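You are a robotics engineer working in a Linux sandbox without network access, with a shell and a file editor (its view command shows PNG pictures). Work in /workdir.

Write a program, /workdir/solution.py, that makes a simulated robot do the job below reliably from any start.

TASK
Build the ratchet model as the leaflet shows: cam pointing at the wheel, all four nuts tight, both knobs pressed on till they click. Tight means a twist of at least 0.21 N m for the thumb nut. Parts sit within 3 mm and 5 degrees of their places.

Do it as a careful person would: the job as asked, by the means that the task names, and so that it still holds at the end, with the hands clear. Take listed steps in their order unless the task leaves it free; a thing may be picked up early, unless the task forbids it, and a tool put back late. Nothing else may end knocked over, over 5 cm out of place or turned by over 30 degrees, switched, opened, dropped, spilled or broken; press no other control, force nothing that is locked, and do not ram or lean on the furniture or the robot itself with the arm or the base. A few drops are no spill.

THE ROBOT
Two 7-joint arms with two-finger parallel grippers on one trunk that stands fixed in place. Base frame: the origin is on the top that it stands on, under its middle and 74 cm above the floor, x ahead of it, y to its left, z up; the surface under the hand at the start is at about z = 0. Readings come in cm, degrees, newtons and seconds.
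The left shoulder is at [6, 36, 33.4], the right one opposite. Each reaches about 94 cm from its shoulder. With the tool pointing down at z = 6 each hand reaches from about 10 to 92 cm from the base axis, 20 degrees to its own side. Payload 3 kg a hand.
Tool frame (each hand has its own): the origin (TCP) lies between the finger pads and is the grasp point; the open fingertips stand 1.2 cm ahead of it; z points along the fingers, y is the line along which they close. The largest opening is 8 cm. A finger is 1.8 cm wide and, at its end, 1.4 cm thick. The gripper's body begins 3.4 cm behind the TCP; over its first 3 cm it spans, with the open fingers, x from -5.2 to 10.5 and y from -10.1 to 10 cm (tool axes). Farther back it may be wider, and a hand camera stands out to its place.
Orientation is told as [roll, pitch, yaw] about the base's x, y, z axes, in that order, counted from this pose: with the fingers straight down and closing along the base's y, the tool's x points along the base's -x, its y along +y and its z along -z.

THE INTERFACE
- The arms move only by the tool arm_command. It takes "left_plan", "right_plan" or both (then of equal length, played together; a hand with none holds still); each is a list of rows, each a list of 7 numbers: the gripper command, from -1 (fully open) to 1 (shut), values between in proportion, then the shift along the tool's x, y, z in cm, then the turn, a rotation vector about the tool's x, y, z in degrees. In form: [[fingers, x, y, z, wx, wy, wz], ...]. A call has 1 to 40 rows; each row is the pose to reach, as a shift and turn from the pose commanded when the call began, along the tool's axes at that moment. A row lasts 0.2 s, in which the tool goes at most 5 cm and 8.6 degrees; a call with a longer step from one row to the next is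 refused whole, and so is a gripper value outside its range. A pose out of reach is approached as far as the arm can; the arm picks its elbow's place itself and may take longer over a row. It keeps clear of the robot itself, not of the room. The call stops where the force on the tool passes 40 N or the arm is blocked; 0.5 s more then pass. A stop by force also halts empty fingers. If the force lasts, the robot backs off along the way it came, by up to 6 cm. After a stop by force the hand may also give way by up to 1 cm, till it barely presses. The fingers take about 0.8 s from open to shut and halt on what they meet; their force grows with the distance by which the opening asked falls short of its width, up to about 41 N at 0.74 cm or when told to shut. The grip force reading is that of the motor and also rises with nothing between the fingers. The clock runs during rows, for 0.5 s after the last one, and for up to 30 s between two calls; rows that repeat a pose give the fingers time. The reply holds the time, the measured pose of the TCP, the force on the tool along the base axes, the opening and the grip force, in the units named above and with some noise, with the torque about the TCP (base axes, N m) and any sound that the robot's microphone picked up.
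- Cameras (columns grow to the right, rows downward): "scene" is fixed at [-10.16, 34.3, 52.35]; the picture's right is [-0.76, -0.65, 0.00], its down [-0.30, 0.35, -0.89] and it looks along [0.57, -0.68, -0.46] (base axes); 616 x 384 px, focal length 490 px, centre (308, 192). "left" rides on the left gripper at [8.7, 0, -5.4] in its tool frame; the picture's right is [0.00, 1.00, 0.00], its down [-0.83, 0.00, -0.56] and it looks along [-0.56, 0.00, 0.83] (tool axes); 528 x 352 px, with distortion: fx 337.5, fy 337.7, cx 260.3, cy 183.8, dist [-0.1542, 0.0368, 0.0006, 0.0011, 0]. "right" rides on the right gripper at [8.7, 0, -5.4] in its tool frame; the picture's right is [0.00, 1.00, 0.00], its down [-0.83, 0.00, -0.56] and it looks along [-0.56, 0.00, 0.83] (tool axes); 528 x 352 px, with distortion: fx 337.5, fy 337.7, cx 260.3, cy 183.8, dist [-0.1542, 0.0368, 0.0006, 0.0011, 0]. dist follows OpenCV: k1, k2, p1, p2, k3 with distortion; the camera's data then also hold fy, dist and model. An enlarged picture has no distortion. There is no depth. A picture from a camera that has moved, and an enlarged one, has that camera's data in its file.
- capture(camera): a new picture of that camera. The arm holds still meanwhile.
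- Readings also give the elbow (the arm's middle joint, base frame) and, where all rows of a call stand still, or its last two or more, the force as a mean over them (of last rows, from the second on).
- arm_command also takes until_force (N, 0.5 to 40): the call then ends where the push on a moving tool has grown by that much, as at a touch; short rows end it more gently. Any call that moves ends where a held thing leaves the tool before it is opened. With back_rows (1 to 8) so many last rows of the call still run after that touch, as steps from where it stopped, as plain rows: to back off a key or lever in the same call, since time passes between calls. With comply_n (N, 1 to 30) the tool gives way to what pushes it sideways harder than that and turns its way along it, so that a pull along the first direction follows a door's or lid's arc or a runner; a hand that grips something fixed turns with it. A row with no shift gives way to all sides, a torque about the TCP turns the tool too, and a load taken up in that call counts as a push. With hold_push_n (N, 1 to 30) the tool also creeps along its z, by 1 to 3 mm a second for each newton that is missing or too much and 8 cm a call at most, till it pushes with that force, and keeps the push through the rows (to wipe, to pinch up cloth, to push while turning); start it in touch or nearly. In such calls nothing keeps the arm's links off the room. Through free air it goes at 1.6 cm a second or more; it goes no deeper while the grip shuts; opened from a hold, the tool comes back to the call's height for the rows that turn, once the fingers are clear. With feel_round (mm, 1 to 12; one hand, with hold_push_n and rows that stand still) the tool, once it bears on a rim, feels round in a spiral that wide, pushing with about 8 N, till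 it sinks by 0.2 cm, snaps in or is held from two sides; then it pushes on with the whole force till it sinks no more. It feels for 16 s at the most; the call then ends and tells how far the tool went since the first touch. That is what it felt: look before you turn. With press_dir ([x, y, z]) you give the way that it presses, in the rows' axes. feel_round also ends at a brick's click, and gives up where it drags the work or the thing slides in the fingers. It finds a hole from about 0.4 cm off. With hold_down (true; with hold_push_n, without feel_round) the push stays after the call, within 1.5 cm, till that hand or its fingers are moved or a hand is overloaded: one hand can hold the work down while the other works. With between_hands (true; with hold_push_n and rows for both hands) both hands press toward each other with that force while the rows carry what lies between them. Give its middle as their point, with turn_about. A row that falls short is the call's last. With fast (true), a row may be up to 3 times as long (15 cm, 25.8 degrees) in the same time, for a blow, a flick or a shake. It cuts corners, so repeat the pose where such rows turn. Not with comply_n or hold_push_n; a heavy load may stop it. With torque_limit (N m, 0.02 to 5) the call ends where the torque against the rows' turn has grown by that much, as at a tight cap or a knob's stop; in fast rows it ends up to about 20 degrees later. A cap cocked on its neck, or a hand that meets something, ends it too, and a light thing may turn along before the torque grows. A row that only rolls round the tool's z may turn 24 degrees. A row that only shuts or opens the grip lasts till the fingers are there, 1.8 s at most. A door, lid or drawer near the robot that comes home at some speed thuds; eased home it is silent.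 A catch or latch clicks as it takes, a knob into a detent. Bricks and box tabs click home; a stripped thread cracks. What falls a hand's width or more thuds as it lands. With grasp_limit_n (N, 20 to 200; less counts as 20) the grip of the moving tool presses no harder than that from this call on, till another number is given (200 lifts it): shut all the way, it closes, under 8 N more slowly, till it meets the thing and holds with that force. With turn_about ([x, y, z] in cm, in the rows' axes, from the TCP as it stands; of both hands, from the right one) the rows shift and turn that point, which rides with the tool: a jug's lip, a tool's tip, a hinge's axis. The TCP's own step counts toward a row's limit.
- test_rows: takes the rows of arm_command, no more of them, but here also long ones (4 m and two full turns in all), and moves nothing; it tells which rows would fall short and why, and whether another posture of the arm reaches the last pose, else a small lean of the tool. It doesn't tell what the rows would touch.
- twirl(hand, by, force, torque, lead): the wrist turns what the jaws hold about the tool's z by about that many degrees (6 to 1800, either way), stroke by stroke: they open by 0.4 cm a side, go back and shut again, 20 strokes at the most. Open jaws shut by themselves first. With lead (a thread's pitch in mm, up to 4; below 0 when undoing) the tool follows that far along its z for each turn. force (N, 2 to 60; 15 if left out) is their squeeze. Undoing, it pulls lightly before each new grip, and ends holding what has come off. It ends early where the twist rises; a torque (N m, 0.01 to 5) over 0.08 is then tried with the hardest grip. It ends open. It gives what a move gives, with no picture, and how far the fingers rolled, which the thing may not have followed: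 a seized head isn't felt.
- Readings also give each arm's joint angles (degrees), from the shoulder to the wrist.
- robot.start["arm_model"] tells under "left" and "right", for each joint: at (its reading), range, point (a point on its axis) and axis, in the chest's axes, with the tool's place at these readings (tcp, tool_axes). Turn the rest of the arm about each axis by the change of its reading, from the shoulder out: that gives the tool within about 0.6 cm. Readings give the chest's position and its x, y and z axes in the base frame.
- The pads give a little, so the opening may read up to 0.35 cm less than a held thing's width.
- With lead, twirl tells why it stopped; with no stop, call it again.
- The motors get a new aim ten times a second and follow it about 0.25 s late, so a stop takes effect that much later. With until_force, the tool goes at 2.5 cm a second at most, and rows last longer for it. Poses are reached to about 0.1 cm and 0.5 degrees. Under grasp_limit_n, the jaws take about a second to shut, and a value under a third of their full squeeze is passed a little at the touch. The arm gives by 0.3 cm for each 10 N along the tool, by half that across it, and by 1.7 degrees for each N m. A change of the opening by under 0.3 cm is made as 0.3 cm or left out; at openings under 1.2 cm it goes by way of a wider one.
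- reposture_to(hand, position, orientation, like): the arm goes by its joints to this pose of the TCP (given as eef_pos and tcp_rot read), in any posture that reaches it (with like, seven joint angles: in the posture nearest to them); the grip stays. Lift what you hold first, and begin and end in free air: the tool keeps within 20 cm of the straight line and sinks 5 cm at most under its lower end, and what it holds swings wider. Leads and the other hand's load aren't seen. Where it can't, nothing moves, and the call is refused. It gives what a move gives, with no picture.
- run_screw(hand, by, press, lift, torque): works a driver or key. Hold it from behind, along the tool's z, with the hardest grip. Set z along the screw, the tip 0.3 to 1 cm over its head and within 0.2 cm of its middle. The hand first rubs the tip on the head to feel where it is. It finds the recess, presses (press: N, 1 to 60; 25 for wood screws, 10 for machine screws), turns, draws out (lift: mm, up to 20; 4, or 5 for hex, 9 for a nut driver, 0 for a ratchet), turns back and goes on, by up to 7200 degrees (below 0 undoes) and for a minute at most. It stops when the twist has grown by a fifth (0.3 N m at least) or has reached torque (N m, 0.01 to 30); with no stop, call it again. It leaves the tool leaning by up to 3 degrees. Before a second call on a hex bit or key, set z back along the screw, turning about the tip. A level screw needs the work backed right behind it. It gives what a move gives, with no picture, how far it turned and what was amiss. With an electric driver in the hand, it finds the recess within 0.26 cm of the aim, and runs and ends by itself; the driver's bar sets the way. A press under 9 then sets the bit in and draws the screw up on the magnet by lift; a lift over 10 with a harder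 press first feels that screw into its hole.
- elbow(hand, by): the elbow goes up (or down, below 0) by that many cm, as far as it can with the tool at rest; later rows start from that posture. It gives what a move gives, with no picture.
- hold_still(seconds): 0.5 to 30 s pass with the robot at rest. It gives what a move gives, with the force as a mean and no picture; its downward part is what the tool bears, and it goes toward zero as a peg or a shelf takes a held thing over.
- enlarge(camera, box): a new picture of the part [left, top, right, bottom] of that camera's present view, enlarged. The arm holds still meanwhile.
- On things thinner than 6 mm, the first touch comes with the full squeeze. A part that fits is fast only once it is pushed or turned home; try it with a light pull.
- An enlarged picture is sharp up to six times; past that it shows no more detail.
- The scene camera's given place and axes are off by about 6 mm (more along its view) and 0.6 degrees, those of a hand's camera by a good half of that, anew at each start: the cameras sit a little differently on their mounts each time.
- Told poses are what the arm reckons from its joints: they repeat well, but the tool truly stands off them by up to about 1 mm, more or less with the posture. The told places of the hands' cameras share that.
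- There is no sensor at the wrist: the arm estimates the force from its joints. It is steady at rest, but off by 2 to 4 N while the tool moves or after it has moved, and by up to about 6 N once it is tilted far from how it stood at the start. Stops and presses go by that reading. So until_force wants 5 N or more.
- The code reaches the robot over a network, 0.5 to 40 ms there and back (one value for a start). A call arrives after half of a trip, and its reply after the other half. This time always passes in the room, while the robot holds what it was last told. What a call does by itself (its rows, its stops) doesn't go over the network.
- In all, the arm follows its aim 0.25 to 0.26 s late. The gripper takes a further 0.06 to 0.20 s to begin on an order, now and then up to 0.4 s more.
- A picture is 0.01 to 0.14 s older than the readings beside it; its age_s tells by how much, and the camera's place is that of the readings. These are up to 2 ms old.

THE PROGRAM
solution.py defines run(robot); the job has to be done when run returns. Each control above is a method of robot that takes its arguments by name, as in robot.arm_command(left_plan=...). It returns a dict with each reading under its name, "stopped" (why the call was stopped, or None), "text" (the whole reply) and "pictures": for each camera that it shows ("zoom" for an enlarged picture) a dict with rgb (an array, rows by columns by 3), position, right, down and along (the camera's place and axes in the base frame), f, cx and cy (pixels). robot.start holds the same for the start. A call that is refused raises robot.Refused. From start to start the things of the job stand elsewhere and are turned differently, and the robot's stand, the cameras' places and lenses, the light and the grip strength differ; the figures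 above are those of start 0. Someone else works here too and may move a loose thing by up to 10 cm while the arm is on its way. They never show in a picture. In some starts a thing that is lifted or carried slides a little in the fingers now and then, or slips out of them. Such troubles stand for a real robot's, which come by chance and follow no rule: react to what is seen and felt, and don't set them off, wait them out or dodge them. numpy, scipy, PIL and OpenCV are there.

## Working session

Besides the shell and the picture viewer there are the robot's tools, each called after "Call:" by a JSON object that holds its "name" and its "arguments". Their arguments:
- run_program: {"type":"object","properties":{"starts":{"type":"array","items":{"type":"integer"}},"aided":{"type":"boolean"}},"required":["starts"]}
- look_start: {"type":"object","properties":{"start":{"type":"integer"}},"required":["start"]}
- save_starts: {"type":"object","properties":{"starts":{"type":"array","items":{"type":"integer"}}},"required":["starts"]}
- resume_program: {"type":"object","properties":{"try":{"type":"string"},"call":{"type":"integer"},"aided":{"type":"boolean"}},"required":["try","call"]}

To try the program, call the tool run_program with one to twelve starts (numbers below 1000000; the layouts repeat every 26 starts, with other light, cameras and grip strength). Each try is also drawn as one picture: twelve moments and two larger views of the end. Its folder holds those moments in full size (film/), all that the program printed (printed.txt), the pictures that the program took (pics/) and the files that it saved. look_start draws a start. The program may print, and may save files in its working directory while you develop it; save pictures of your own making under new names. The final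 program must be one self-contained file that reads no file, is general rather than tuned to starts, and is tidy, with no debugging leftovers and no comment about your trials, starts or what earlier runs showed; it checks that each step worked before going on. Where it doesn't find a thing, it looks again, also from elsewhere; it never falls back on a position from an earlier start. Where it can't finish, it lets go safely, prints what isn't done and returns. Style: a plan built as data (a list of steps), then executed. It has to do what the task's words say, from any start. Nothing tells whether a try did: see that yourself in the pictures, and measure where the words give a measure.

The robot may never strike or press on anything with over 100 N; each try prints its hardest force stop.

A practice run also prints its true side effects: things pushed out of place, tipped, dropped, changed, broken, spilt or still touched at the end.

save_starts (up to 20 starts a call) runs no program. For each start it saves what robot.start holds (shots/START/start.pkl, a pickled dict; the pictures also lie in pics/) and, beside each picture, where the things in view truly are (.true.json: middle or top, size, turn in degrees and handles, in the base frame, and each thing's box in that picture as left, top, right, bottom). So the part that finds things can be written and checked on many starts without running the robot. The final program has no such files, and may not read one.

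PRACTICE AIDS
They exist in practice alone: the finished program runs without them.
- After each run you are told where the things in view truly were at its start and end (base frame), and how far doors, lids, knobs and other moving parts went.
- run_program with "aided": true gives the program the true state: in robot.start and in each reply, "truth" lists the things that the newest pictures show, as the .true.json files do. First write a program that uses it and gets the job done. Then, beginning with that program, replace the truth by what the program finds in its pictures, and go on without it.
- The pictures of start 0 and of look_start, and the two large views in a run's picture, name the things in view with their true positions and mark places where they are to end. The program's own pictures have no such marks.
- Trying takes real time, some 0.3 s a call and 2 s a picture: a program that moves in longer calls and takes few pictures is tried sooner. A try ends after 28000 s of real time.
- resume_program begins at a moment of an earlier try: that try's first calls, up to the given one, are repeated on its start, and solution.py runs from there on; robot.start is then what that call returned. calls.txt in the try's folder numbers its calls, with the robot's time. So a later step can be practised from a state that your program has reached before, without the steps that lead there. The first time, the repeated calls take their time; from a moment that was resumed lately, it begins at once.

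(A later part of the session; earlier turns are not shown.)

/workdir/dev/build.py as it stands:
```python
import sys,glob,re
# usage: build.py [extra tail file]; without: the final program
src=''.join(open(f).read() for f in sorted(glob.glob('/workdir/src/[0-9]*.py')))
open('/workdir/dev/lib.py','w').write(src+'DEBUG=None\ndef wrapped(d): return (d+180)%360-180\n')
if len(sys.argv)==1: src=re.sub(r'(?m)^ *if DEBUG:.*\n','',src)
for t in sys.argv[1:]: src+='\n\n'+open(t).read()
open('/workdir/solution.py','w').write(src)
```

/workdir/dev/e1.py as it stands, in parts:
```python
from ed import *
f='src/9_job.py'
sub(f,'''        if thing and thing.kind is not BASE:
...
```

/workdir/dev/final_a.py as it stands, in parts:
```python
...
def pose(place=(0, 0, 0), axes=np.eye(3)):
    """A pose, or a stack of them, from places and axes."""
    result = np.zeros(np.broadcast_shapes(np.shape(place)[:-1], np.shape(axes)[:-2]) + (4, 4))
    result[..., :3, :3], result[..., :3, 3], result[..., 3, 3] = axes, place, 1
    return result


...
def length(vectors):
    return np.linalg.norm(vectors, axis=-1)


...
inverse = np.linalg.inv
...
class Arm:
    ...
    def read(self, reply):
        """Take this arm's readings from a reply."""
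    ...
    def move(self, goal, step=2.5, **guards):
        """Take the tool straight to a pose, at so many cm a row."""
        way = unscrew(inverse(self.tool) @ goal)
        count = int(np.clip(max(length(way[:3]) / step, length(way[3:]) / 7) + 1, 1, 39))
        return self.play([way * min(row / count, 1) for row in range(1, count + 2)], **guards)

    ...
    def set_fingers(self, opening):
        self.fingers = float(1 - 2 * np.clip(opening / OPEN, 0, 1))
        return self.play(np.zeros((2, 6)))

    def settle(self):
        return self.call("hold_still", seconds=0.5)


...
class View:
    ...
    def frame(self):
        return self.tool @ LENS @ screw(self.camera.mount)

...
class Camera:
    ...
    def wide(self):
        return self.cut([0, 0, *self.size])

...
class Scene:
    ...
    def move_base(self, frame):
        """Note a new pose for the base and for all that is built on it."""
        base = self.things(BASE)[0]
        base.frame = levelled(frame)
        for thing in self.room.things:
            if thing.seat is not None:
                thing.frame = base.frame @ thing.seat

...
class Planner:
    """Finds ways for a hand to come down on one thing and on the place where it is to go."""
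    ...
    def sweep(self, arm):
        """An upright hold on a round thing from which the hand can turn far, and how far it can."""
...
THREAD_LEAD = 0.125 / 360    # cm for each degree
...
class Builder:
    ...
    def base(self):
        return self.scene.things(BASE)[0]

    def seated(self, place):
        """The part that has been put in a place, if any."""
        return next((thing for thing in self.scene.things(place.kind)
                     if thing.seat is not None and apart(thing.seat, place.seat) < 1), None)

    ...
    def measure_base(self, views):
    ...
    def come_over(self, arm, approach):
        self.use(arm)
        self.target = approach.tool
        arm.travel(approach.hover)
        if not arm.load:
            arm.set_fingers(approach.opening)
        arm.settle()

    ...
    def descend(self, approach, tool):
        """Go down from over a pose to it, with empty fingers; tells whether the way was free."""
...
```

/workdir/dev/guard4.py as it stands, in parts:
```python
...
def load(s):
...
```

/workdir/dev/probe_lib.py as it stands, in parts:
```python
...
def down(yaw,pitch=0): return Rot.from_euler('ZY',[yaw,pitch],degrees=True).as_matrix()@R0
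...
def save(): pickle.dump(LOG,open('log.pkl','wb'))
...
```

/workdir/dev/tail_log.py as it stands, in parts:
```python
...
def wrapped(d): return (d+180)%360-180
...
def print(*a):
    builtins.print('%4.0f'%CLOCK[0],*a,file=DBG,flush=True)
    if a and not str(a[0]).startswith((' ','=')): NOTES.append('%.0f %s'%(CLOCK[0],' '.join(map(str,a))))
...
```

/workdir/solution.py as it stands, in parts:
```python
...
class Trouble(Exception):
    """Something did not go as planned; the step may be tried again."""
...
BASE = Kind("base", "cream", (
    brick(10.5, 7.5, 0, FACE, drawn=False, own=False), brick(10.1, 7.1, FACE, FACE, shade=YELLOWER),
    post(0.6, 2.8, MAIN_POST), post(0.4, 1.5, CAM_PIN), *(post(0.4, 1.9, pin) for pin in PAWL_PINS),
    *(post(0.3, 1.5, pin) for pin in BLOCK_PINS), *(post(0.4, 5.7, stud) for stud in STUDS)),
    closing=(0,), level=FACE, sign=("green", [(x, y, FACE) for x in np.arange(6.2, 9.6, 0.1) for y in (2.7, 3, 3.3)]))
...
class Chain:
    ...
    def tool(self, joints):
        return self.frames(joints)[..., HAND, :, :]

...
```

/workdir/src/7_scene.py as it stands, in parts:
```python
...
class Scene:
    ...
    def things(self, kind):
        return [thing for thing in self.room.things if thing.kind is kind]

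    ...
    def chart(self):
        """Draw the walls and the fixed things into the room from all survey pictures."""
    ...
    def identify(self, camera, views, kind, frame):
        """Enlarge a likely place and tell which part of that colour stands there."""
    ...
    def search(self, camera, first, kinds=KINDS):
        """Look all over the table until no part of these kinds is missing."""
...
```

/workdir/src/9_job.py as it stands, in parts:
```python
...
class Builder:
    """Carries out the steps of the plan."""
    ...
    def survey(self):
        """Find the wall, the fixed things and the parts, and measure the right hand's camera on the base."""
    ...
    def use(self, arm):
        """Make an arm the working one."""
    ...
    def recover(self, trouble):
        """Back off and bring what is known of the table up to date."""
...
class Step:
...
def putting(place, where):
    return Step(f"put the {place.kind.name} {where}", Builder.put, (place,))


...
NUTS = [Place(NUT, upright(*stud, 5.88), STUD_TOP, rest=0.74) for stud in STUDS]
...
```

```bash
cd /workdir; python3 - <<'E'
def sub(f,a,b):
    s=open(f).read(); assert s.count(a)==1,(f,a,s.count(a)); open(f,'w').write(s.replace(a,b))
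import re
print(re.search(r'    def identify.*?\n\n',open('src/7_scene.py').read(),re.S).group(0))
print(re.search(r'    def recover.*?\n\n',open('src/9_job.py').read(),re.S).group(0))
print(re.search(r'    def survey.*?\n\n',open('src/9_job.py').read(),re.S).group(0))
E
sed -n '80,$p' dev/tail_log.py; grep -n "def sweep" -A13 src/8_planner.py; python3 - <<'E'
import pickle,glob,numpy as np
S=[]
for f in sorted(glob.glob('/workdir/runs/07[0-4]*/log.pkl')):
    try: d=pickle.load(open(f,'rb'))
    except Exception as e: continue
    for e in d['log']:
        if e['tag']=='identify' and e['kind']=='base' and e['matches']:
            m=max(e['matches'],key=lambda m:m[4]); S.append((round(m[4],2),round(m[2],2),round(m[3],2),f[14:25],np.round(m[1][:2,3]).tolist()))
S.sort(); print(len(S)); 
for s in S[:25]: print(s)
E
```

```text
    def identify(self, camera, views, kind, frame):
        """Enlarge a likely place and tell which part of that colour stands there."""
        middle = carry(frame, kind.middle)
        views = [camera.close(middle, 7)] + views if kind in (BASE, COVER) else [camera.close(middle, kind.reach + 2.5)]
        matches = [recognise(rival, views, middle, 2 + length(rival.middle[:2]), self.room.things)
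                   for rival in KINDS if rival.colour == kind.colour]
        best = max(filter(None, matches), key=lambda match: match.score, default=None)
        if DEBUG: DEBUG('identify', views, kind, frame, matches)
        return best if best and best.support > 0.55 and best.shown > 0.55 else None


    def recover(self, trouble):
        """Back off and bring what is known of the table up to date."""
        if isinstance(trouble, Refusal):
            self.arm.failed.append(self.target)
        doubted, scene = self.back_off(), self.scene
        if not self.arm.camera.calibrated:
            self.use(self.arms[0])
        if not self.arm.camera.calibrated:
            return
        thing = getattr(trouble, "thing", None)
        self.arm.set_fingers(OPEN)
        if thing and thing.kind is not BASE and thing.seat is None:
            doubted.append(thing)
            if thing.kind.falls and (isinstance(trouble, Slipped) or thing.kind in self.strayed):
                scene.fallen.add(thing.kind)
            self.strayed.add(thing.kind)
        else:
            scene.find_base(scene.look_over(self.arm.camera, self.base.frame[:3, 3]))
        for thing in set(doubted):
            scene.find_again(self.arm.camera, thing)


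    def survey(self):
        """Find the wall, the fixed things and the parts, and measure the right hand's camera on the base."""
        scene, camera = self.scene, self.arm.camera
        if not scene.stations:
            self.clear_up()
        self.room.things, scene.sightings = [], []
        for eye, target in WALL_STATIONS:
            views = scene.look_from(camera, eye, target)
            if wall := side_wall(*table_masks(views)[:2]):
                break
        else:
            raise Trouble("the table's edge was not found")
        self.room.walls[0], scene.stations = wall, [views]
        scene.scan(camera, views)
        for x, y, target_x, target_y in STATIONS:
            with suppress(Trouble):
                scene.stations.append(scene.look_from(camera, (x, wall[1] + y, 48), (target_x, wall[1] + target_y, 0)))
                scene.scan(camera, scene.stations[-1])
        scene.chart()
        scene.search(camera, self.arm.tool[:3, 3], [BASE])
        if not scene.things(BASE):
            raise Trouble("the base was not found")
        scene.calibrate(camera)
        scene.chart()
        if scene.missing():
            scene.search(camera, self.arm.tool[:3, 3])
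            scene.chart()


            if not B.attempt(PLAN[i]): print('GAVE UP',i); break
            if i==0 and B.scene.missing(): print('missing',[k.name for k in B.scene.missing()])
        else: print('DONE'); endcheck()
    except Exception: print(traceback.format_exc()[-420:])
    import resource; print(' rss %d'%(resource.getrusage(0).ru_maxrss/1024),'cpu %.0f'%time.process_time()); print('real %.0fs'%(time.time()-t)); dump(); builtins.print(' | '.join(NOTES)[-900:])
_swing=Arm.swing
def _s(self,a,b):
    try:
        ok=_swing(self,a,b)
        if not ok: print('   STRAY',self.side,b.round(),'at',self.joints.round())
        return ok
    except Trouble as e:
        if 'stopped on its way' in str(e) and not getattr(e,'seen',0):
            e.seen=1; print('   LEG',self.side,a.round(),b.round(),'at',self.joints.round(),'tool',self.tool[:3,3],'F',self.force,'gap %.1f'%self.gap(self.joints[None])[0],'other',self.other.joints.round())
        raise
Arm.swing=_s
_call=Arm.call
def _c(self,control,**a):
    q=self.joints.round(); t0=CLOCK[0]
    try: r=_call(self,control,**a)
    except Refusal as e:
        if control=='reposture_to':
            g=np.array(a['like'])*self.chain.signs+self.chain.zeros; print('   REF',q,'->',g.round(),np.round(a['position'],1),'guard %.1f>%.1f'%tuple(self.chain.guard_gap(np.array([q,g]),self.width)),'w',self.width)
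        else: print('   REF',e)
        raise
    if control=='reposture_to':
        g=np.array(a['like'])*self.chain.signs+self.chain.zeros
        LEGS.append((self.side,t0,CLOCK[0],q,g,self.joints.copy(),self.other.joints.copy(),self.width,self.load and self.load.kind.name))
    if 'out of reach' in r['text']: print('   SHORT',q,'->',self.joints.round(),self.tool[:3,3],'rows',np.round(a[self.side+'_plan'][-1],1),'guard %.1f'%self.chain.guard_gap(self.joints[None],self.width)[0],[l for l in r['text'].split('\n') if 'out of reach' in l][0][:200])
    return r
Arm.call=_c
156:    def sweep(self, arm):
157-        """An upright hold on a round thing from which the hand can turn far, and how far it can."""
158-        grip, opening, angles = grip_for(self.kind, 0, 0), self.kind.width + 0.8, np.arange(-155.0, 156, 5)
159-        tools, options = [frame @ grip for frame in turned_round(self.kind, self.thing.frame)], []
160-        for approach in self.approaches(arm, tools, [opening], lifts_from(self.thing.frame)):
161-            turns = angles[angles >= approach.joints[6]] - approach.joints[6]
162-            joints = approach.joints + turns[:, None] * np.eye(7)[6]
163-            free = arm.gap(joints, working=True, other=arm.other.rest) > 0.7
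164-            free &= self.hand_costs(arm.chain.tool(joints), opening) < np.inf
165-            stroke = turns[np.logical_and.accumulate(free)].max(initial=0)
166-            options += [(approach.cost + 6000 / stroke, approach, stroke)] if stroke > 60 else []
167-        return min(options, key=lambda option: option[0], default=None)
168-
169-    def pinches(self, headings, count=30000):
56
(np.float32(0.53), 0.0, np.float64(0.51), '071_start42', [24.0, -53.0])
(np.float64(1.27), np.float64(0.65), np.float64(0.33), '073_start68', [35.0, -9.0])
(np.float64(1.31), np.float64(0.67), np.float64(0.37), '073_start68', [29.0, -9.0])
(np.float64(1.31), np.float64(0.7), np.float64(0.34), '071_start42', [36.0, -9.0])
(np.float64(1.33), np.float64(0.4), np.float64(0.71), '074_start78', [59.0, -58.0])
(np.float64(1.38), np.float64(0.68), np.float64(0.36), '071_start42', [30.0, -9.0])
(np.float64(1.39), np.float64(0.76), np.float64(0.38), '073_start68', [29.0, -9.0])
(np.float64(1.76), np.float64(0.96), np.float64(0.46), '074_start82', [32.0, -52.0])
(np.float64(2.51), np.float64(0.43), np.float64(1.0), '074_start82', [32.0, -52.0])
(np.float64(2.61), np.float64(0.51), np.float64(0.57), '074_start82', [32.0, -52.0])
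(np.float64(2.78), np.float64(0.6), np.float64(0.38), '073_start73', [31.0, -43.0])
(np.float64(2.83), np.float64(0.64), np.float64(0.75), '073_start65', [31.0, -41.0])
(np.float64(2.88), np.float64(0.62), np.float64(0.5), '074_start82', [33.0, -52.0])
(np.float64(2.92), np.float64(0.72), np.float64(0.64), '071_start40', [33.0, -12.0])
(np.float64(2.94), np.float64(0.48), np.float64(0.43), '073_start65', [31.0, -40.0])
(np.float64(2.98), np.float64(0.59), np.float64(0.76), '073_start63', [33.0, -17.0])
(np.float64(2.99), np.float64(0.72), np.float64(0.64), '073_start74', [35.0, -11.0])
(np.float64(3.02), np.float64(0.84), np.float64(0.65), '073_start73', [31.0, -43.0])
(np.float64(3.05), np.float64(1.0), np.float64(0.57), '071_start59', [30.0, -9.0])
(np.float64(3.12), np.float64(0.79), np.float64(0.49), '071_start42', [33.0, -6.0])
(np.float64(3.13), np.float64(1.0), np.float64(0.65), '071_start66', [33.0, -12.0])
(np.float64(3.14), np.float64(0.98), np.float64(0.8), '074_start81', [20.0, -15.0])
(np.float64(3.16), np.float64(0.83), np.float64(0.48), '074_start82', [32.0, -52.0])
(np.float64(3.16), np.float64(1.0), np.float64(0.6), '074_start85', [30.0, -10.0])
(np.float64(3.16), np.float64(1.0), np.float64(1.0), '074_start83', [20.0, -16.0])
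```

```bash
cd /workdir; cat > dev/sub.py <<'E'
def sub(f,a,b):
    f='/workdir/'+f; s=open(f).read(); assert s.count(a)==1,(f,a,s.count(a)); open(f,'w').write(s.replace(a,b))
E
python3 - <<'E'
import sys; sys.path.insert(0,'dev')
from sub import sub
sub('src/7_scene.py',"""        return best if best and best.support > 0.55 and best.shown > 0.55 else None
""","""        fits = best and best.support > 0.55 and best.shown > 0.55
        return best if fits or (best and kind is BASE and best.score > 2.2) else None
""")
sub('src/9_job.py',"""        if not self.arm.camera.calibrated:
            self.use(self.arms[0])
        if not self.arm.camera.calibrated:
            return
""","""        if not self.arms[0].camera.calibrated:
            return
        if not self.arm.camera.calibrated:
            self.use(self.arms[0])
""")
sub('src/9_job.py',"""        scene.search(camera, self.arm.tool[:3, 3], [BASE])
        if not scene.things(BASE):
            raise Trouble("the base was not found")
""","""        if not scene.things(BASE):
            scene.search(camera, self.arm.tool[:3, 3], [BASE])
            scene.chart()
        if not scene.things(BASE):
            raise Trouble("the base was not found")
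""")
E
cat > dev/tail_short.py <<'E'
PLAN=[s for s in PLAN if s.action is Builder.survey or 'spacer' in s.words or 'room for the nuts' in s.words]+[putting(NUTS[0],'1'),Step('exp',lambda B: None)]
for s in PLAN:
    if s.action is Builder.put: s.arguments[0].beside=()
def endcheck(): pass
E
cd dev; python3 build.py tail_log.py tail_short.py; cd ..; python3 -c "
import runpy; m=runpy.run_path('solution.py'); print([s.words for s in m['PLAN']])"; rm -f dbg.txt
```

```text
['find the parts', 'make room for the spacers', 'put the spacer on stud 1', 'put the spacer on stud 2', 'put the spacer on stud 3', 'put the spacer on stud 4', 'put the cover on the spacers', 'make room for the nuts', 'put the thumb nut 1', 'exp']
```

Call:
{"name": "run_program", "arguments": {"starts": [88,93,95], "aided": true}}

```text
start 88: the program ran to its end; ended at 451 s after 370 calls; force stops 0; side effects: none; picture: runs/079_start88/film.png
truly, at the start (base frame, cm): ratchet model base middle [22.4, -16.1, 3.7], turned 77.0 degrees; wide bronze bush middle [24.4, 0.3, 0.5], turned 171.0 degrees; toothed ratchet wheel middle [20.5, 8.9, 2.5], turned 114.0 degrees; green model pawl middle [27.4, -42.8, 1.1], turned 7.0 degrees; red model pawl middle [22.9, -37.1, 1.1], turned -164.0 degrees; yellow selector cam middle [13.8, 18.7, 2.9], turned -94.0 degrees; black spring block middle [15.3, -44.3, 1.1], turned -3.0 degrees; black spring block middle [49.7, -40.6, 1.1], turned -147.0 degrees; cover spacer middle [47.5, -4.8, 1.9], turned 37.0 degrees; cover spacer middle [31.6, 2.0, 1.9], turned -172.0 degrees; cover spacer middle [39.4, -15.7, 1.9], turned -42.0 degrees; cover spacer middle [41.4, -39.2, 1.9], turned -135.0 degrees; clear model cover middle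 [42.5, 13.0, 1.2], turned -90.0 degrees; thumb nut middle [32.5, -31.6, 0.8], turned -81.0 degrees; thumb nut middle [45.8, -31.2, 0.8], turned -87.0 degrees; thumb nut middle [35.9, -40.9, 0.8], turned -83.0 degrees
truly, at the end (base frame, cm): ratchet model base middle [30.1, -16.3, 3.7], turned 113.0 degrees; wide bronze bush middle [24.4, 0.3, 0.5], turned 171.0 degrees; toothed ratchet wheel middle [20.5, 8.9, 2.5], turned 114.0 degrees; red model pawl middle [22.9, -37.1, 1.1], turned -164.0 degrees; yellow selector cam middle [13.8, 18.7, 2.9], turned -94.0 degrees; black spring block middle [49.7, -40.6, 1.1], turned -147.0 degrees; cover spacer middle [32.1, -5.6, 3.5], turned -69.0 degrees; cover spacer middle [21.0, -10.3, 3.5], turned 107.0 degrees; cover spacer middle [28.1, -26.9, 3.5], turned 39.0 degrees; cover spacer middle [39.2, -22.2, 3.5], turned -158.0 degrees; clear model cover middle [30.1, -16.3, 6.6], turned 113.0 degrees; thumb nut middle [21.1, -10.3, 7.4], turned 119.0 degrees; thumb nut middle [35.9, -40.9, 0.8], turned -83.0 degrees; big purple knob middle [30.3, 17.2, 1.6], turned 10.0 degrees; small yellow knob middle [45.4, -22.4, 1.1], turned 122.0 degrees; model leaflet middle [62.4, -12.0, 13.3], turned -90.0 degrees
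450 DONE | 450 real 259s

start 93: the program ran to its end; ended at 355 s after 304 calls; force stops 0; side effects: none; picture: runs/079_start93/film.png
truly, at the start (base frame, cm): ratchet model base middle [24.9, -9.9, 3.7], turned 5.0 degrees; wide bronze bush middle [39.2, -0.2, 0.5], turned 16.0 degrees; toothed ratchet wheel middle [12.5, 9.7, 2.5], turned 4.0 degrees; green model pawl middle [21.1, -38.9, 1.1], turned 108.0 degrees; red model pawl middle [17.5, -26.9, 1.1], turned 132.0 degrees; yellow selector cam middle [25.1, 5.9, 2.9], turned -66.0 degrees; black spring block middle [46.1, -16.9, 1.1], turned 89.0 degrees; black spring block middle [46.5, -48.7, 1.1], turned -73.0 degrees; cover spacer middle [25.3, -28.5, 1.9], turned -144.0 degrees; cover spacer middle [48.8, -36.4, 1.9], turned -67.0 degrees; cover spacer middle [22.4, -47.7, 1.9], turned -175.0 degrees; cover spacer middle [32.4, -22.8, 1.9], turned -37.0 degrees; clear model cover middle [39.3, 16.7, 1.2], turned -95.0 degrees; thumb nut middle [37.7, -27.6, 0.8], turned -139.0 degrees; thumb nut middle [46.7, -31.6, 0.8], turned 122.0 degrees; thumb nut middle [39.8, -39.2, 0.8], turned 42.0 degrees
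truly, at the end (base frame, cm): ratchet model base middle [23.1, -6.8, 3.7], turned -13.0 degrees; wide bronze bush middle [39.2, -0.2, 0.5], turned 16.0 degrees; toothed ratchet wheel middle [12.5, 9.7, 2.5], turned 4.0 degrees; green model pawl middle [21.1, -38.9, 1.1], turned 108.0 degrees; red model pawl middle [17.5, -26.9, 1.1], turned 132.0 degrees; yellow selector cam middle [25.1, 5.9, 2.9], turned -66.0 degrees; cover spacer middle [30.6, -14.7, 3.5], turned 125.0 degrees; cover spacer middle [15.6, 1.0, 3.5], turned -65.0 degrees; cover spacer middle [13.0, -10.7, 3.5], turned 133.0 degrees; cover spacer middle [33.2, -2.9, 3.5], turned -124.0 degrees; clear model cover middle [23.0, -6.9, 6.6], turned -13.0 degrees; thumb nut middle [33.2, -3.0, 7.4], turned 86.0 degrees; thumb nut middle [39.8, -39.2, 0.8], turned 42.0 degrees; thumb nut middle [28.1, -42.0, 0.8], turned 12.0 degrees; big purple knob middle [41.1, -9.2, 1.6], turned -62.0 degrees; model leaflet middle [61.6, -13.7, 13.3], turned -89.0 degrees
355 DONE | 355 real 225s

start 95: the program ran to its end; ended at 565 s after 449 calls; force stops 0; side effects: none; picture: runs/079_start95/film.png
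truly, at the start (base frame, cm): ratchet model base middle [32.5, -42.0, 3.7], turned -90.0 degrees; wide bronze bush middle [24.0, -28.0, 0.5], turned -7.0 degrees; toothed ratchet wheel middle [21.8, -19.0, 2.5], turned 119.0 degrees; green model pawl middle [36.3, -78.7, 1.1], turned 7.0 degrees; red model pawl middle [15.1, -65.9, 1.1], turned -5.0 degrees; yellow selector cam middle [20.1, -4.8, 2.9], turned -83.0 degrees; black spring block middle [10.9, -55.2, 1.1], turned 106.0 degrees; black spring block middle [46.9, -52.9, 1.1], turned 4.0 degrees; cover spacer middle [27.8, -56.6, 1.9], turned -82.0 degrees; cover spacer middle [61.3, -70.5, 1.9], turned -132.0 degrees; cover spacer middle [20.4, -61.0, 1.9], turned 130.0 degrees; cover spacer middle [38.4, -57.4, 1.9], turned 103.0 degrees; clear model cover middle [42.7, -17.4, 1.2], turned -98.0 degrees; thumb nut middle [44.2, -57.5, 0.8], turned -174.0 degrees; thumb nut middle [29.9, -63.6, 0.8], turned -50.0 degrees; thumb nut middle [36.7, -72.5, 0.8], turned 81.0 degrees
truly, at the end (base frame, cm): ratchet model base middle [34.1, -41.5, 3.7], turned -97.0 degrees; wide bronze bush middle [24.0, -28.0, 0.5], turned -7.0 degrees; black spring block middle [46.9, -52.9, 1.1], turned 4.0 degrees; cover spacer middle [27.0, -49.7, 3.5], turned -90.0 degrees; cover spacer middle [41.2, -33.4, 3.5], turned -26.0 degrees; cover spacer middle [29.3, -31.8, 3.5], turned -144.0 degrees; cover spacer middle [38.8, -51.2, 3.5], turned -22.0 degrees; clear model cover middle [34.1, -41.5, 6.6], turned -98.0 degrees; thumb nut middle [38.8, -51.2, 7.4], turned -64.0 degrees; thumb nut middle [29.9, -63.6, 0.8], turned -50.0 degrees; small yellow knob middle [46.3, -47.0, 1.1], turned -18.0 degrees; model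 leaflet middle [62.4, -42.0, 13.3], turned -90.0 degrees
177 put the spacer on stud 3: the spacer slipped out of the fingers | 565 DONE | 565 real 362s
```

```bash
cd /workdir; for s in 88 93; do tail -3 runs/079_start$s/calls.txt; done
cat > dev/tail_exp.py <<'E'
def nut_truth(r,nut):
    T=r.get('truth',[]); c=[t for t in T if 'nut' in t['name'] and length(np.array(t['centre'][:2])-nut.frame[:2,3])<1.5]; b=[t['yaw'] for t in T if 'base' in t['name'] or 'model cover' in t['name']]
    return (c[0]['yaw'] if c else np.nan),(b[0] if b else np.nan),(c[0] if c else None)
def exp(self):
    place=NUTS[0]; nut=self.seated(place); planner=Planner(self.room,nut); arm=self.arms[0]
    _,approach,stroke=planner.sweep(arm); grip=inverse(nut.frame)@approach.tool
    self.come_over(arm,approach); self.measure_base([arm.camera.wide()]); self.descend(approach,nut.frame@grip)
    P=builtins.print; P('stroke',stroke)
    to_go=(nut.seat[2,3]-place.seat[2,3])/THREAD_LEAD
    while to_go>330:
        arm.move(nut.frame@grip,step=0.3); start=arm.joints[6]; arm.set_fingers(0)
        roll=min(stroke,to_go-300); r=arm.roll(roll,0.1+roll*THREAD_LEAD); to_go-=arm.joints[6]-start
        nut.seat=pose(place.seat[:3,3]+(0,0,max(to_go,0)*THREAD_LEAD),nut.seat[:3,:3]); self.scene.move_base(self.base.frame)
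        arm.set_fingers(approach.opening); arm.roll(start-arm.joints[6],-0.1)
    P(nut_truth(r,nut))
    nut.seat=pose(place.seat[:3,3],nut.seat[:3,:3]); self.scene.move_base(self.base.frame)
    arm.move(nut.frame@grip,step=0.3); arm.settle(); P('ready',CLOCK[0],arm.joints[6],approach.opening)
    D=[]; stuck=0
    for k in range(12):
        start=arm.joints[6]; arm.set_fingers(0); ys=[]
        for i in range(int(min(stroke,120)/4)):
            r=arm.roll(4); y,b,_=nut_truth(r,nut); D.append((k,arm.joints[6],y,b,arm.twist,arm.width,r['right_finger_force'])); ys.append(y)
        arm.set_fingers(approach.opening); arm.roll(start-arm.joints[6])
        stuck+=abs(wrapped(ys[-1]-ys[0]))<30
        if stuck>=2: break
    np.save('curve.npy',D)
PLAN[-1]=Step('exp',exp)
E
cd dev; python3 build.py tail_log.py tail_short.py tail_exp.py
```

```text
365 449.2 s enlarge
366 449.3 s enlarge
367 450.5 s hold_still
298 354.0 s enlarge
299 354.1 s enlarge
300 355.3 s hold_still
```

Call:
{"name": "resume_program", "arguments": {"try": "079_start88", "call": 367, "aided": true}}

```text
start 88: the program ran to its end; ended at 599 s after 115 calls; force stops 0; side effects: none; picture: runs/080_start88/film.png
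truly, at the start (base frame, cm): ratchet model base middle [22.4, -16.1, 3.7], turned 77.0 degrees; wide bronze bush middle [24.4, 0.3, 0.5], turned 171.0 degrees; toothed ratchet wheel middle [20.5, 8.9, 2.5], turned 114.0 degrees; green model pawl middle [27.4, -42.8, 1.1], turned 7.0 degrees; red model pawl middle [22.9, -37.1, 1.1], turned -164.0 degrees; yellow selector cam middle [13.8, 18.7, 2.9], turned -94.0 degrees; black spring block middle [15.3, -44.3, 1.1], turned -3.0 degrees; black spring block middle [49.7, -40.6, 1.1], turned -147.0 degrees; cover spacer middle [47.5, -4.8, 1.9], turned 37.0 degrees; cover spacer middle [31.6, 2.0, 1.9], turned -172.0 degrees; cover spacer middle [39.4, -15.7, 1.9], turned -42.0 degrees; cover spacer middle [41.4, -39.2, 1.9], turned -135.0 degrees; clear model cover middle [42.5, 13.0, 1.2], turned -90.0 degrees; thumb nut middle [32.5, -31.6, 0.8], turned -81.0 degrees; thumb nut middle [45.8, -31.2, 0.8], turned -87.0 degrees; thumb nut middle [35.9, -40.9, 0.8], turned -83.0 degrees
truly, at the end (base frame, cm): ratchet model base middle [30.1, -16.3, 3.7], turned 113.0 degrees; wide bronze bush middle [24.4, 0.3, 0.5], turned 171.0 degrees; toothed ratchet wheel middle [20.5, 8.9, 2.5], turned 114.0 degrees; green model pawl middle [27.4, -42.8, 1.1], turned 7.0 degrees; red model pawl middle [22.9, -37.1, 1.1], turned -164.0 degrees; yellow selector cam middle [13.8, 18.7, 2.9], turned -94.0 degrees; black spring block middle [49.7, -40.6, 1.1], turned -147.0 degrees; cover spacer middle [32.1, -5.6, 3.5], turned -69.0 degrees; cover spacer middle [21.0, -10.3, 3.5], turned 107.0 degrees; cover spacer middle [28.1, -26.9, 3.5], turned 39.0 degrees; clear model cover middle [30.1, -16.3, 6.6], turned 113.0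 degrees; thumb nut middle [21.1, -10.3, 6.6], turned 96.0 degrees; big purple knob middle [30.3, 17.2, 1.6], turned 10.0 degrees; small yellow knob middle [45.4, -22.4, 1.1], turned 122.0 degrees; model leaflet middle [62.4, -12.0, 13.3], turned -90.0 degrees
stroke 299.0
(122.0, 113.0, {'name': 'thumb nut', 'centre': [21.1, -10.4, 6.6], 'size': [2.8, 2.8, 1.5], 'yaw': 122.0, 'tilt': 0, 'foot_top_z': [5.9, 7.4]})
ready 546.5 -138.6 3.5999999999999996
0 restored 079 9 450.5 450.3 | 599 DONE | 599 real 101s
```

Call:
{"name": "resume_program", "arguments": {"try": "079_start93", "call": 300, "aided": true}}

```text
start 93: the program ran to its end; ended at 542 s after 176 calls; force stops 1, the hardest at 40 N; side effects: none; picture: runs/081_start93/film.png
truly, at the start (base frame, cm): ratchet model base middle [24.9, -9.9, 3.7], turned 5.0 degrees; wide bronze bush middle [39.2, -0.2, 0.5], turned 16.0 degrees; toothed ratchet wheel middle [12.5, 9.7, 2.5], turned 4.0 degrees; green model pawl middle [21.1, -38.9, 1.1], turned 108.0 degrees; red model pawl middle [17.5, -26.9, 1.1], turned 132.0 degrees; yellow selector cam middle [25.1, 5.9, 2.9], turned -66.0 degrees; black spring block middle [46.1, -16.9, 1.1], turned 89.0 degrees; black spring block middle [46.5, -48.7, 1.1], turned -73.0 degrees; cover spacer middle [25.3, -28.5, 1.9], turned -144.0 degrees; cover spacer middle [48.8, -36.4, 1.9], turned -67.0 degrees; cover spacer middle [22.4, -47.7, 1.9], turned -175.0 degrees; cover spacer middle [32.4, -22.8, 1.9], turned -37.0 degrees; clear model cover middle [39.3, 16.7, 1.2], turned -95.0 degrees; thumb nut middle [37.7, -27.6, 0.8], turned -139.0 degrees; thumb nut middle [46.7, -31.6, 0.8], turned 122.0 degrees; thumb nut middle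 [39.8, -39.2, 0.8], turned 42.0 degrees
truly, at the end (base frame, cm): ratchet model base middle [23.0, -6.9, 3.7], turned -13.0 degrees; wide bronze bush middle [39.2, -0.2, 0.5], turned 16.0 degrees; toothed ratchet wheel middle [12.5, 9.7, 2.5], turned 4.0 degrees; green model pawl middle [21.1, -38.9, 1.1], turned 108.0 degrees; red model pawl middle [17.5, -26.9, 1.1], turned 132.0 degrees; yellow selector cam middle [25.1, 5.9, 2.9], turned -66.0 degrees; black spring block middle [46.1, -16.9, 1.1], turned 89.0 degrees; cover spacer middle [30.4, -14.7, 3.5], turned 123.0 degrees; cover spacer middle [15.6, 1.0, 3.5], turned -65.0 degrees; cover spacer middle [12.9, -10.7, 3.5], turned 134.0 degrees; cover spacer middle [33.1, -3.0, 3.5], turned -124.0 degrees; clear model cover middle [22.9, -6.9, 6.6], turned -13.0 degrees; thumb nut middle [33.1, -3.0, 6.6], turned 52.0 degrees; thumb nut middle [46.7, -31.6, 0.8], turned 122.0 degrees; thumb nut middle [39.8, -39.2, 0.8], turned 42.0 degrees; thumb nut middle [28.1, -42.0, 0.8], turned 12.0 degrees
stroke 302.0
(-124.0, -13.0, {'name': 'thumb nut', 'centre': [33.1, -3.0, 6.7], 'size': [2.8, 2.8, 1.5], 'yaw': -124.0, 'tilt': 0, 'foot_top_z': [5.9, 7.4]})
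ready 435.8 -144.0 3.5999999999999996
0 restored 079 9 355.3 350.8 | 542 DONE | 542 real 170s
```

```bash
cd /workdir; python3 - <<'E'
import numpy as np
for f in ('080_start88','081_start93'):
    D=np.load(f'runs/{f}/curve.npy'); print(f,'F',D[:,6].mean().round(1))
    for k in np.unique(D[:,0]):
        d=D[D[:,0]==k]; print(int(k),' '.join('%.0f/%.0f'%(r[2],r[4]*100) for r in d), '| base',d[0,3],d[-1,3],'w',d[:,5].min(),d[:,5].max())
E
cat runs/080_start88/calls.txt | sed -n '367,420p' | awk '{printf "%s %s %s;",$1,$2,substr($4,1,4)}'
```

```text
080_start88 F 31.0
0 119/19 115/-12 111/21 107/27 103/31 102/12 102/34 102/10 102/-12 102/17 101/-2 101/25 101/4 101/17 101/21 101/11 100/3 100/10 100/18 100/14 100/25 100/23 100/19 100/19 99/7 99/12 99/8 99/12 99/34 99/13 | base 113.0 113.0 w 2.69 2.73
1 99/16 99/15 99/25 99/4 99/25 98/26 98/13 98/9 98/8 98/10 98/22 98/9 98/3 98/16 98/13 97/11 97/25 97/-11 97/19 97/27 97/25 97/0 97/22 97/17 97/23 97/14 97/-5 97/23 97/16 96/3 | base 113.0 113.0 w 2.69 2.73
081_start93 F 40.0
0 -128/-10 -133/-4 -136/-2 -141/-4 -144/-11 -148/0 -153/-9 -157/-7 -161/-7 -164/-9 -168/3 -172/-11 -176/6 180/3 175/9 172/-10 167/-23 163/-17 159/-11 156/-9 152/-2 147/-15 144/-11 139/-14 136/0 132/-7 128/5 124/-9 120/-1 116/-7 | base -13.0 -13.0 w 2.71 2.71
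1 111/-6 107/-17 103/-21 99/-7 95/-19 91/-14 87/4 83/-9 79/-2 76/6 72/17 68/21 66/20 64/29 62/18 62/13 62/29 62/24 61/31 61/13 61/15 61/17 60/3 60/22 60/17 60/17 60/33 59/38 59/32 59/15 | base -13.0 -13.0 w 2.68 2.71
2 59/8 59/15 59/23 58/17 58/29 58/3 58/19 58/54 58/18 57/7 57/25 57/3 57/26 57/36 57/19 57/7 57/25 56/39 56/31 56/5 56/0 56/14 56/30 56/12 56/14 55/21 55/49 55/16 55/0 55/23 | base -13.0 -13.0 w 2.68 2.73
3 55/34 55/33 55/20 55/6 54/31 54/29 54/29 54/2 54/-2 54/14 54/47 54/18 54/-5 54/26 53/38 53/25 53/9 53/12 53/12 53/22 53/17 53/7 53/26 53/18 52/22 52/33 52/-2 52/13 52/18 52/15 | base -13.0 -13.0 w 2.68 2.73
367 450.3 hold;368 451.6 hold;369 457.8 repo;370 459.2 arm_;371 460.2 hold;372 460.2 enla;373 461.2 arm_;374 463.1 arm_;375 464.1 arm_;376 465.2 arm_;377 468.6 arm_;378 469.8 arm_;379 472.7 arm_;380 474.7 arm_;381 475.8 arm_;382 479.2 arm_;383 480.4 arm_;384 483.1 arm_;385 485.2 arm_;386 486.4 arm_;387 489.8 arm_;388 491.0 arm_;389 493.7 arm_;390 495.9 arm_;391 497.0 arm_;392 500.5 arm_;393 501.7 arm_;394 504.4 arm_;395 506.6 arm_;396 507.7 arm_;397 511.1 arm_;398 512.7 arm_;399 515.4 arm_;400 517.6 arm_;401 518.7 arm_;402 522.1 arm_;403 523.3 arm_;404 526.0 arm_;405 528.2 arm_;406 529.5 arm_;407 532.9 arm_;408 534.1 arm_;409 536.8 arm_;410 539.0 arm_;411 540.1 arm_;412 541.2 arm_;413 542.8 arm_;414 543.7 arm_;415 545.5 arm_;416 546.5 hold;417 547.7 arm_;418 548.4 arm_;419 549.2 arm_;420 550.0 arm_;
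```

```bash
cd /workdir; cat > dev/overturn.py <<'E'
import pickle,glob,sys,numpy as np
w=lambda d:(d+180)%360-180
for f in sorted(sum((glob.glob(f'/workdir/runs/{p}*/log.pkl') for p in sys.argv[1:]),[])):
    d=pickle.load(open(f,'rb')); up={}; down={}
    for e in d['log']:
        T=e['truth']; b=[t for t in T if 'model base' in t['name']] or [t for t in T if 'model cover' in t['name'] and t['centre'][2]>5]
        if not b: continue
        b=b[0]; a=np.radians(b['yaw']); R=np.array([[np.cos(a),np.sin(a)],[-np.sin(a),np.cos(a)]])
        for t in T:
            if 'nut' in t['name'] and 6.3<t['centre'][2]<7.6:
                p=R@(np.array(t['centre'][:2])-b['centre'][:2])
                if abs(abs(p[0])-9)<.4 and abs(abs(p[1])-6)<.4:
                    k=tuple(np.sign(p)); y=t['yaw']-b['yaw']
                    if t['centre'][2]>7.25: up[k]=y
                    elif t['centre'][2]<6.7: down[k]=y
    print(f[14:25],[int(w(up[k]-down[k])) for k in up if k in down])
E
python3 dev/overturn.py 071 073 074
```

```text
071_start40 [24, 34, 16, 17]
071_start42 [29, 36, 32]
071_start51 [25, 39, 34, 27]
071_start53 [32, 33, 40]
071_start54 [41, 27, 34, 40]
071_start55 [15, 17, 28, 24]
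071_start56 [32, 26, 27]
071_start58 [32, 32, 23, 23]
071_start59 [25, 30, 31]
071_start62 [26, 33, 29]
071_start66 [30, 21, 18, 22]
071_start72 [31, 27, 61]
073_start60 [37, 42, 22, 29]
073_start61 [29, 35, 20, 21]
073_start63 [52, 36, 46]
073_start64 [29, 33, 31, 32]
073_start65 [33, 29, 38]
073_start67 [28, 23, 37]
073_start68 [26, 30, 17]
073_start69 [38, 42, 41]
073_start70 [32, 33, 33]
073_start71 [23, 17, 20]
073_start73 [37, 41, 29, 23]
073_start74 [24, 23, 21]
074_start75 [18, 21, 16]
074_start76 [26, 28, 19, 17]
074_start77 [19, 23, 19]
074_start78 [33, 42, 43]
074_start79 [28, 32, 35]
074_start80 [46, 29, 32]
074_start81 [21, 18, 20, 23]
074_start82 [36, 38, 30]
074_start83 [35, 42, 38]
074_start84 [17, 25, 26]
074_start85 [27, 30, 18]
074_start92 [33, 32, 31, 32]
```

```bash
cd /workdir; grep -n hold_still runs/081_start93/calls.txt | tail -1; cat > dev/probe2.py <<'E'
import numpy as np
def run(robot):
    last=[robot.start]; op=1-2*3.6/8
    def cmd(f,deg,n=None,**k):
        n=n or int(abs(deg)/23)+1
        rows=[[f,0,0,0,0,0,deg*(i+1)/n] for i in range(n)]
        if deg==0: rows*=2
        last[0]=robot.arm_command(right_plan=rows,**k)
        if 'heard' in last[0]['text']: print('HEARD',last[0]['text'].split('heard')[1][:30])
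        return last[0]
    q=lambda: last[0]['right_joint angles'][6]
    def nut():
        T=last[0]['truth']
        return [t['yaw'] for t in T if 'nut' in t['name'] and t['centre'][2]>5][0]-[t['yaw'] for t in T if 'base' in t['name']][0]
    q0=q()
    def back(): cmd(op,0); cmd(op,q0-q())
    if robot.start['clock']>500:
        for deg,n in ((240,11),(240,11),(240,11),(240,40),(240,40),(240,40),(40,40),(40,40),(40,40),(120,40),(120,40),(120,40),(240,11),(240,11),(240,11),(240,40),(240,40),(240,40)):
            cmd(1,0); t=last[0]['clock']; r=cmd(1,deg,n); print('%d/%d %.0fs yaw %d T%.2f'%(deg,n,r['clock']-t,nut(),r['right_torque'][2]),end=' | '); back()
    else:
        D=[]
        cmd(1,0)
        while abs((nut()-99+180)%360-180)>12:
            cmd(1,min(150,(nut()-99)%360-6)); back(); cmd(1,0)
        cmd(op,0); cmd(op,60); cmd(1,0)
        for rep in range(7):
            cmd(1,np.clip(nut()-114,-60,0))
            for i in range(17):
                r=cmd(1,2); D.append((rep,nut(),r['right_torque'][2],q()))
        np.save('ramp.npy',D)
E
cp dev/probe2.py solution.py
```

```text
344:344 435.8 s hold_still
```

Call:
{"name": "resume_program", "arguments": {"try": "080_start88", "call": 416, "aided": true}}

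```text
start 88: the program ran to its end; ended at 748 s after 72 calls; force stops 1, the hardest at 40 N; side effects: none; picture: runs/082_start88/film.png
truly, at the start (base frame, cm): ratchet model base middle [22.4, -16.1, 3.7], turned 77.0 degrees; wide bronze bush middle [24.4, 0.3, 0.5], turned 171.0 degrees; toothed ratchet wheel middle [20.5, 8.9, 2.5], turned 114.0 degrees; green model pawl middle [27.4, -42.8, 1.1], turned 7.0 degrees; red model pawl middle [22.9, -37.1, 1.1], turned -164.0 degrees; yellow selector cam middle [13.8, 18.7, 2.9], turned -94.0 degrees; black spring block middle [15.3, -44.3, 1.1], turned -3.0 degrees; black spring block middle [49.7, -40.6, 1.1], turned -147.0 degrees; cover spacer middle [47.5, -4.8, 1.9], turned 37.0 degrees; cover spacer middle [31.6, 2.0, 1.9], turned -172.0 degrees; cover spacer middle [39.4, -15.7, 1.9], turned -42.0 degrees; cover spacer middle [41.4, -39.2, 1.9], turned -135.0 degrees; clear model cover middle [42.5, 13.0, 1.2], turned -90.0 degrees; thumb nut middle [32.5, -31.6, 0.8], turned -81.0 degrees; thumb nut middle [45.8, -31.2, 0.8], turned -87.0 degrees; thumb nut middle [35.9, -40.9, 0.8], turned -83.0 degrees
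truly, at the end (base frame, cm): ratchet model base middle [30.0, -16.3, 3.7], turned 112.0 degrees; wide bronze bush middle [24.4, 0.3, 0.5], turned 171.0 degrees; toothed ratchet wheel middle [20.5, 8.9, 2.5], turned 114.0 degrees; yellow selector cam middle [13.8, 18.7, 2.9], turned -94.0 degrees; black spring block middle [49.7, -40.6, 1.1], turned -147.0 degrees; cover spacer middle [32.2, -5.7, 3.5], turned -70.0 degrees; cover spacer middle [21.0, -10.2, 3.5], turned 106.0 degrees; cover spacer middle [27.8, -26.9, 3.5], turned 38.0 degrees; clear model cover middle [30.0, -16.4, 6.6], turned 112.0 degrees; thumb nut middle [21.1, -10.2, 6.6], turned 79.0 degrees; big purple knob middle [30.3, 17.2, 1.6], turned 10.0 degrees; model leaflet middle [62.4, -12.0, 13.3], turned -90.0 degrees
240/11 3s yaw -21 T0.09 | 240/11 2s yaw -24 T-0.10 | 240/11 3s yaw -27 T-0.06 | 240/40 8s yaw -27 T0.11 | 240/40 9s yaw -28 T0.10 | 240/40 9s yaw -29 T0.22 | 40/40 8s yaw -29 T0.33 | 40/40 9s yaw -29 T0.10 | 40/40 8s yaw -30 T0.10 | 120/40 9s yaw -30 T0.11 | 120/40 9s yaw -30 T-0.03 | 120/40 8s yaw -31 T0.10 | 240/11 3s yaw -31 T0.22 | 240/11 3s yaw -31 T-0.08 | 240/11 3s yaw -32 T0.03 | 240/40 8s yaw -32 T0.10 | 240/40 9s yaw -33 T0.12 | 240/40 9s yaw -33 T0.19 |
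```

```bash
cd /workdir; cat > dev/probe2.py <<'E'
import numpy as np
def run(robot):
    last=[robot.start]; op=1-2*3.6/8
    def cmd(f,deg,n=None,**k):
        n=n or int(abs(deg)/23)+1
        rows=[[f,0,0,0,0,0,deg*(i+1)/n] for i in range(n)]
        if deg==0: rows*=2
        last[0]=r=robot.arm_command(right_plan=rows,**k)
        if 'heard' in r['text']: print('HEARD',r['text'].split('heard')[1][:30])
        if r['stopped']: print('STOP',r['stopped'][:70])
        return r
    q=lambda: last[0]['right_joint angles'][6]
    def over():
        T=last[0]['truth']
        return (99-[t['yaw'] for t in T if 'nut' in t['name'] and t['centre'][2]>5][0]+[t['yaw'] for t in T if 'base' in t['name']][0]+180)%360-180
    q0=q()
    def back(to=0): cmd(op,0); cmd(op,q0+to-q())
    cmd(1,0); cmd(1,130); print('over',over()); back(80); cmd(1,0)
    D=[]
    for rep in range(6):
        cmd(1,-over()-12)
        for i in range(16):
            r=cmd(1,2); D.append((rep,over(),r['right_torque'][2],q()))
    np.save('ramp.npy',D); back()
    for k in [dict(torque_limit=0.8)]*2+[dict(grasp_limit_n=30)]*3+[dict(grasp_limit_n=200)]*10:
        r=cmd(1,0,**({} if 'torque_limit' in k else k)); F=r['right_finger_force']; t=r['clock']; r=cmd(1,240,**k); print('%s F%.0f %.1fs %d'%(str(k)[2:4],F,r['clock']-t,over()),end=' | '); back()
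E
cp dev/probe2.py solution.py
```

```text
(no output)
```

Call:
{"name": "resume_program", "arguments": {"try": "081_start93", "call": 344, "aided": true}}

```text
start 93: the program ran to its end; ended at 621 s after 169 calls; force stops 10, the hardest at 40 N; side effects: none; picture: runs/083_start93/film.png
truly, at the start (base frame, cm): ratchet model base middle [24.9, -9.9, 3.7], turned 5.0 degrees; wide bronze bush middle [39.2, -0.2, 0.5], turned 16.0 degrees; toothed ratchet wheel middle [12.5, 9.7, 2.5], turned 4.0 degrees; green model pawl middle [21.1, -38.9, 1.1], turned 108.0 degrees; red model pawl middle [17.5, -26.9, 1.1], turned 132.0 degrees; yellow selector cam middle [25.1, 5.9, 2.9], turned -66.0 degrees; black spring block middle [46.1, -16.9, 1.1], turned 89.0 degrees; black spring block middle [46.5, -48.7, 1.1], turned -73.0 degrees; cover spacer middle [25.3, -28.5, 1.9], turned -144.0 degrees; cover spacer middle [48.8, -36.4, 1.9], turned -67.0 degrees; cover spacer middle [22.4, -47.7, 1.9], turned -175.0 degrees; cover spacer middle [32.4, -22.8, 1.9], turned -37.0 degrees; clear model cover middle [39.3, 16.7, 1.2], turned -95.0 degrees; thumb nut middle [37.7, -27.6, 0.8], turned -139.0 degrees; thumb nut middle [46.7, -31.6, 0.8], turned 122.0 degrees; thumb nut middle [39.8, -39.2, 0.8], turned 42.0 degrees
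truly, at the end (base frame, cm): ratchet model base middle [22.7, -6.1, 3.7], turned -23.0 degrees; wide bronze bush middle [39.2, -0.2, 0.5], turned 16.0 degrees; toothed ratchet wheel middle [12.5, 9.7, 2.5], turned 4.0 degrees; green model pawl middle [21.1, -38.9, 1.1], turned 108.0 degrees; red model pawl middle [17.5, -26.9, 1.1], turned 132.0 degrees; yellow selector cam middle [25.1, 5.9, 2.9], turned -66.0 degrees; black spring block middle [46.1, -16.9, 1.1], turned 89.0 degrees; cover spacer middle [28.6, -15.1, 3.5], turned 113.0 degrees; cover spacer middle [16.8, 3.0, 3.5], turned -75.0 degrees; cover spacer middle [12.1, -8.2, 3.5], turned 123.0 degrees; cover spacer middle [33.3, -4.0, 3.5], turned -134.0 degrees; clear model cover middle [22.6, -6.1, 6.6], turned -23.0 degrees; thumb nut middle [33.3, -4.0, 6.6], turned 24.0 degrees; thumb nut middle [46.7, -31.6, 0.8], turned 122.0 degrees; thumb nut middle [28.1, -42.0, 0.8], turned 12.0 degrees; big purple knob middle [41.1, -9.2, 1.6], turned -62.0 degrees
over -19.0
to F40 3.9s 29 | to F40 4.4s 31 | gr F28 2.7s 33 | STOP stopped in row 11 (right hand): the force on the tool passed its limit
gr F27 2.9s 36 | STOP stopped in row 9 (right hand): the force on the tool passed its limit 
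gr F27 2.3s 40 | STOP stopped in row 4 (right hand): the force on the tool passed its limit 
gr F40 1.2s 41 | gr F40 2.7s 47 | STOP stopped in row 6 (right hand): the force on the tool passed its limit 
gr F40 1.5s 47 | STOP stopped in row 4 (right hand): the force on the tool passed its limit 
gr F40 1.2s 48 | STOP stopped in row 5 (right hand): the force on the tool passed its limit 
gr F40 1.6s 48 | gr F40 2.7s 50 | STOP stopped in row 8 (right hand): the force on the tool passed its limit 
gr F40 2.0s 50 | STOP stopped in row 9 (right hand): the force on the tool passed its limit 
gr F40 2.3s 52 | STOP stopped in row 2 (right hand): the force on the tool passed its limit 
gr F40 0.9s 52 | STOP stopped in row 3 (right hand): the force on the tool passed its limit 
gr F40 1.1s 52 |
```

```bash
cd /workdir; python3 - <<'E'
import numpy as np,glob
D=np.load(sorted(glob.glob('runs/08*_start93/ramp.npy'))[-1])
for lo in range(-12,26,3):
    d=D[(D[:,1]>=lo)&(D[:,1]<lo+3)]
    if len(d): print(lo,len(d),'%.2f'%d[:,2].mean(),end=' | ')
print(); print([ (D[D[:,0]==k][0,1],D[D[:,0]==k][-1,1]) for k in range(6)])
E
```

```text
-12 3 -0.05 | -9 9 -0.10 | -6 8 -0.05 | -3 10 -0.02 | 0 8 0.00 | 3 10 -0.07 | 6 9 -0.01 | 9 10 0.07 | 12 9 0.10 | 15 10 0.14 | 18 10 0.15 | 
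[(np.float64(-10.0), np.float64(19.0)), (np.float64(-10.0), np.float64(19.0)), (np.float64(-10.0), np.float64(19.0)), (np.float64(-9.0), np.float64(20.0)), (np.float64(-9.0), np.float64(20.0)), (np.float64(-9.0), np.float64(20.0))]
```

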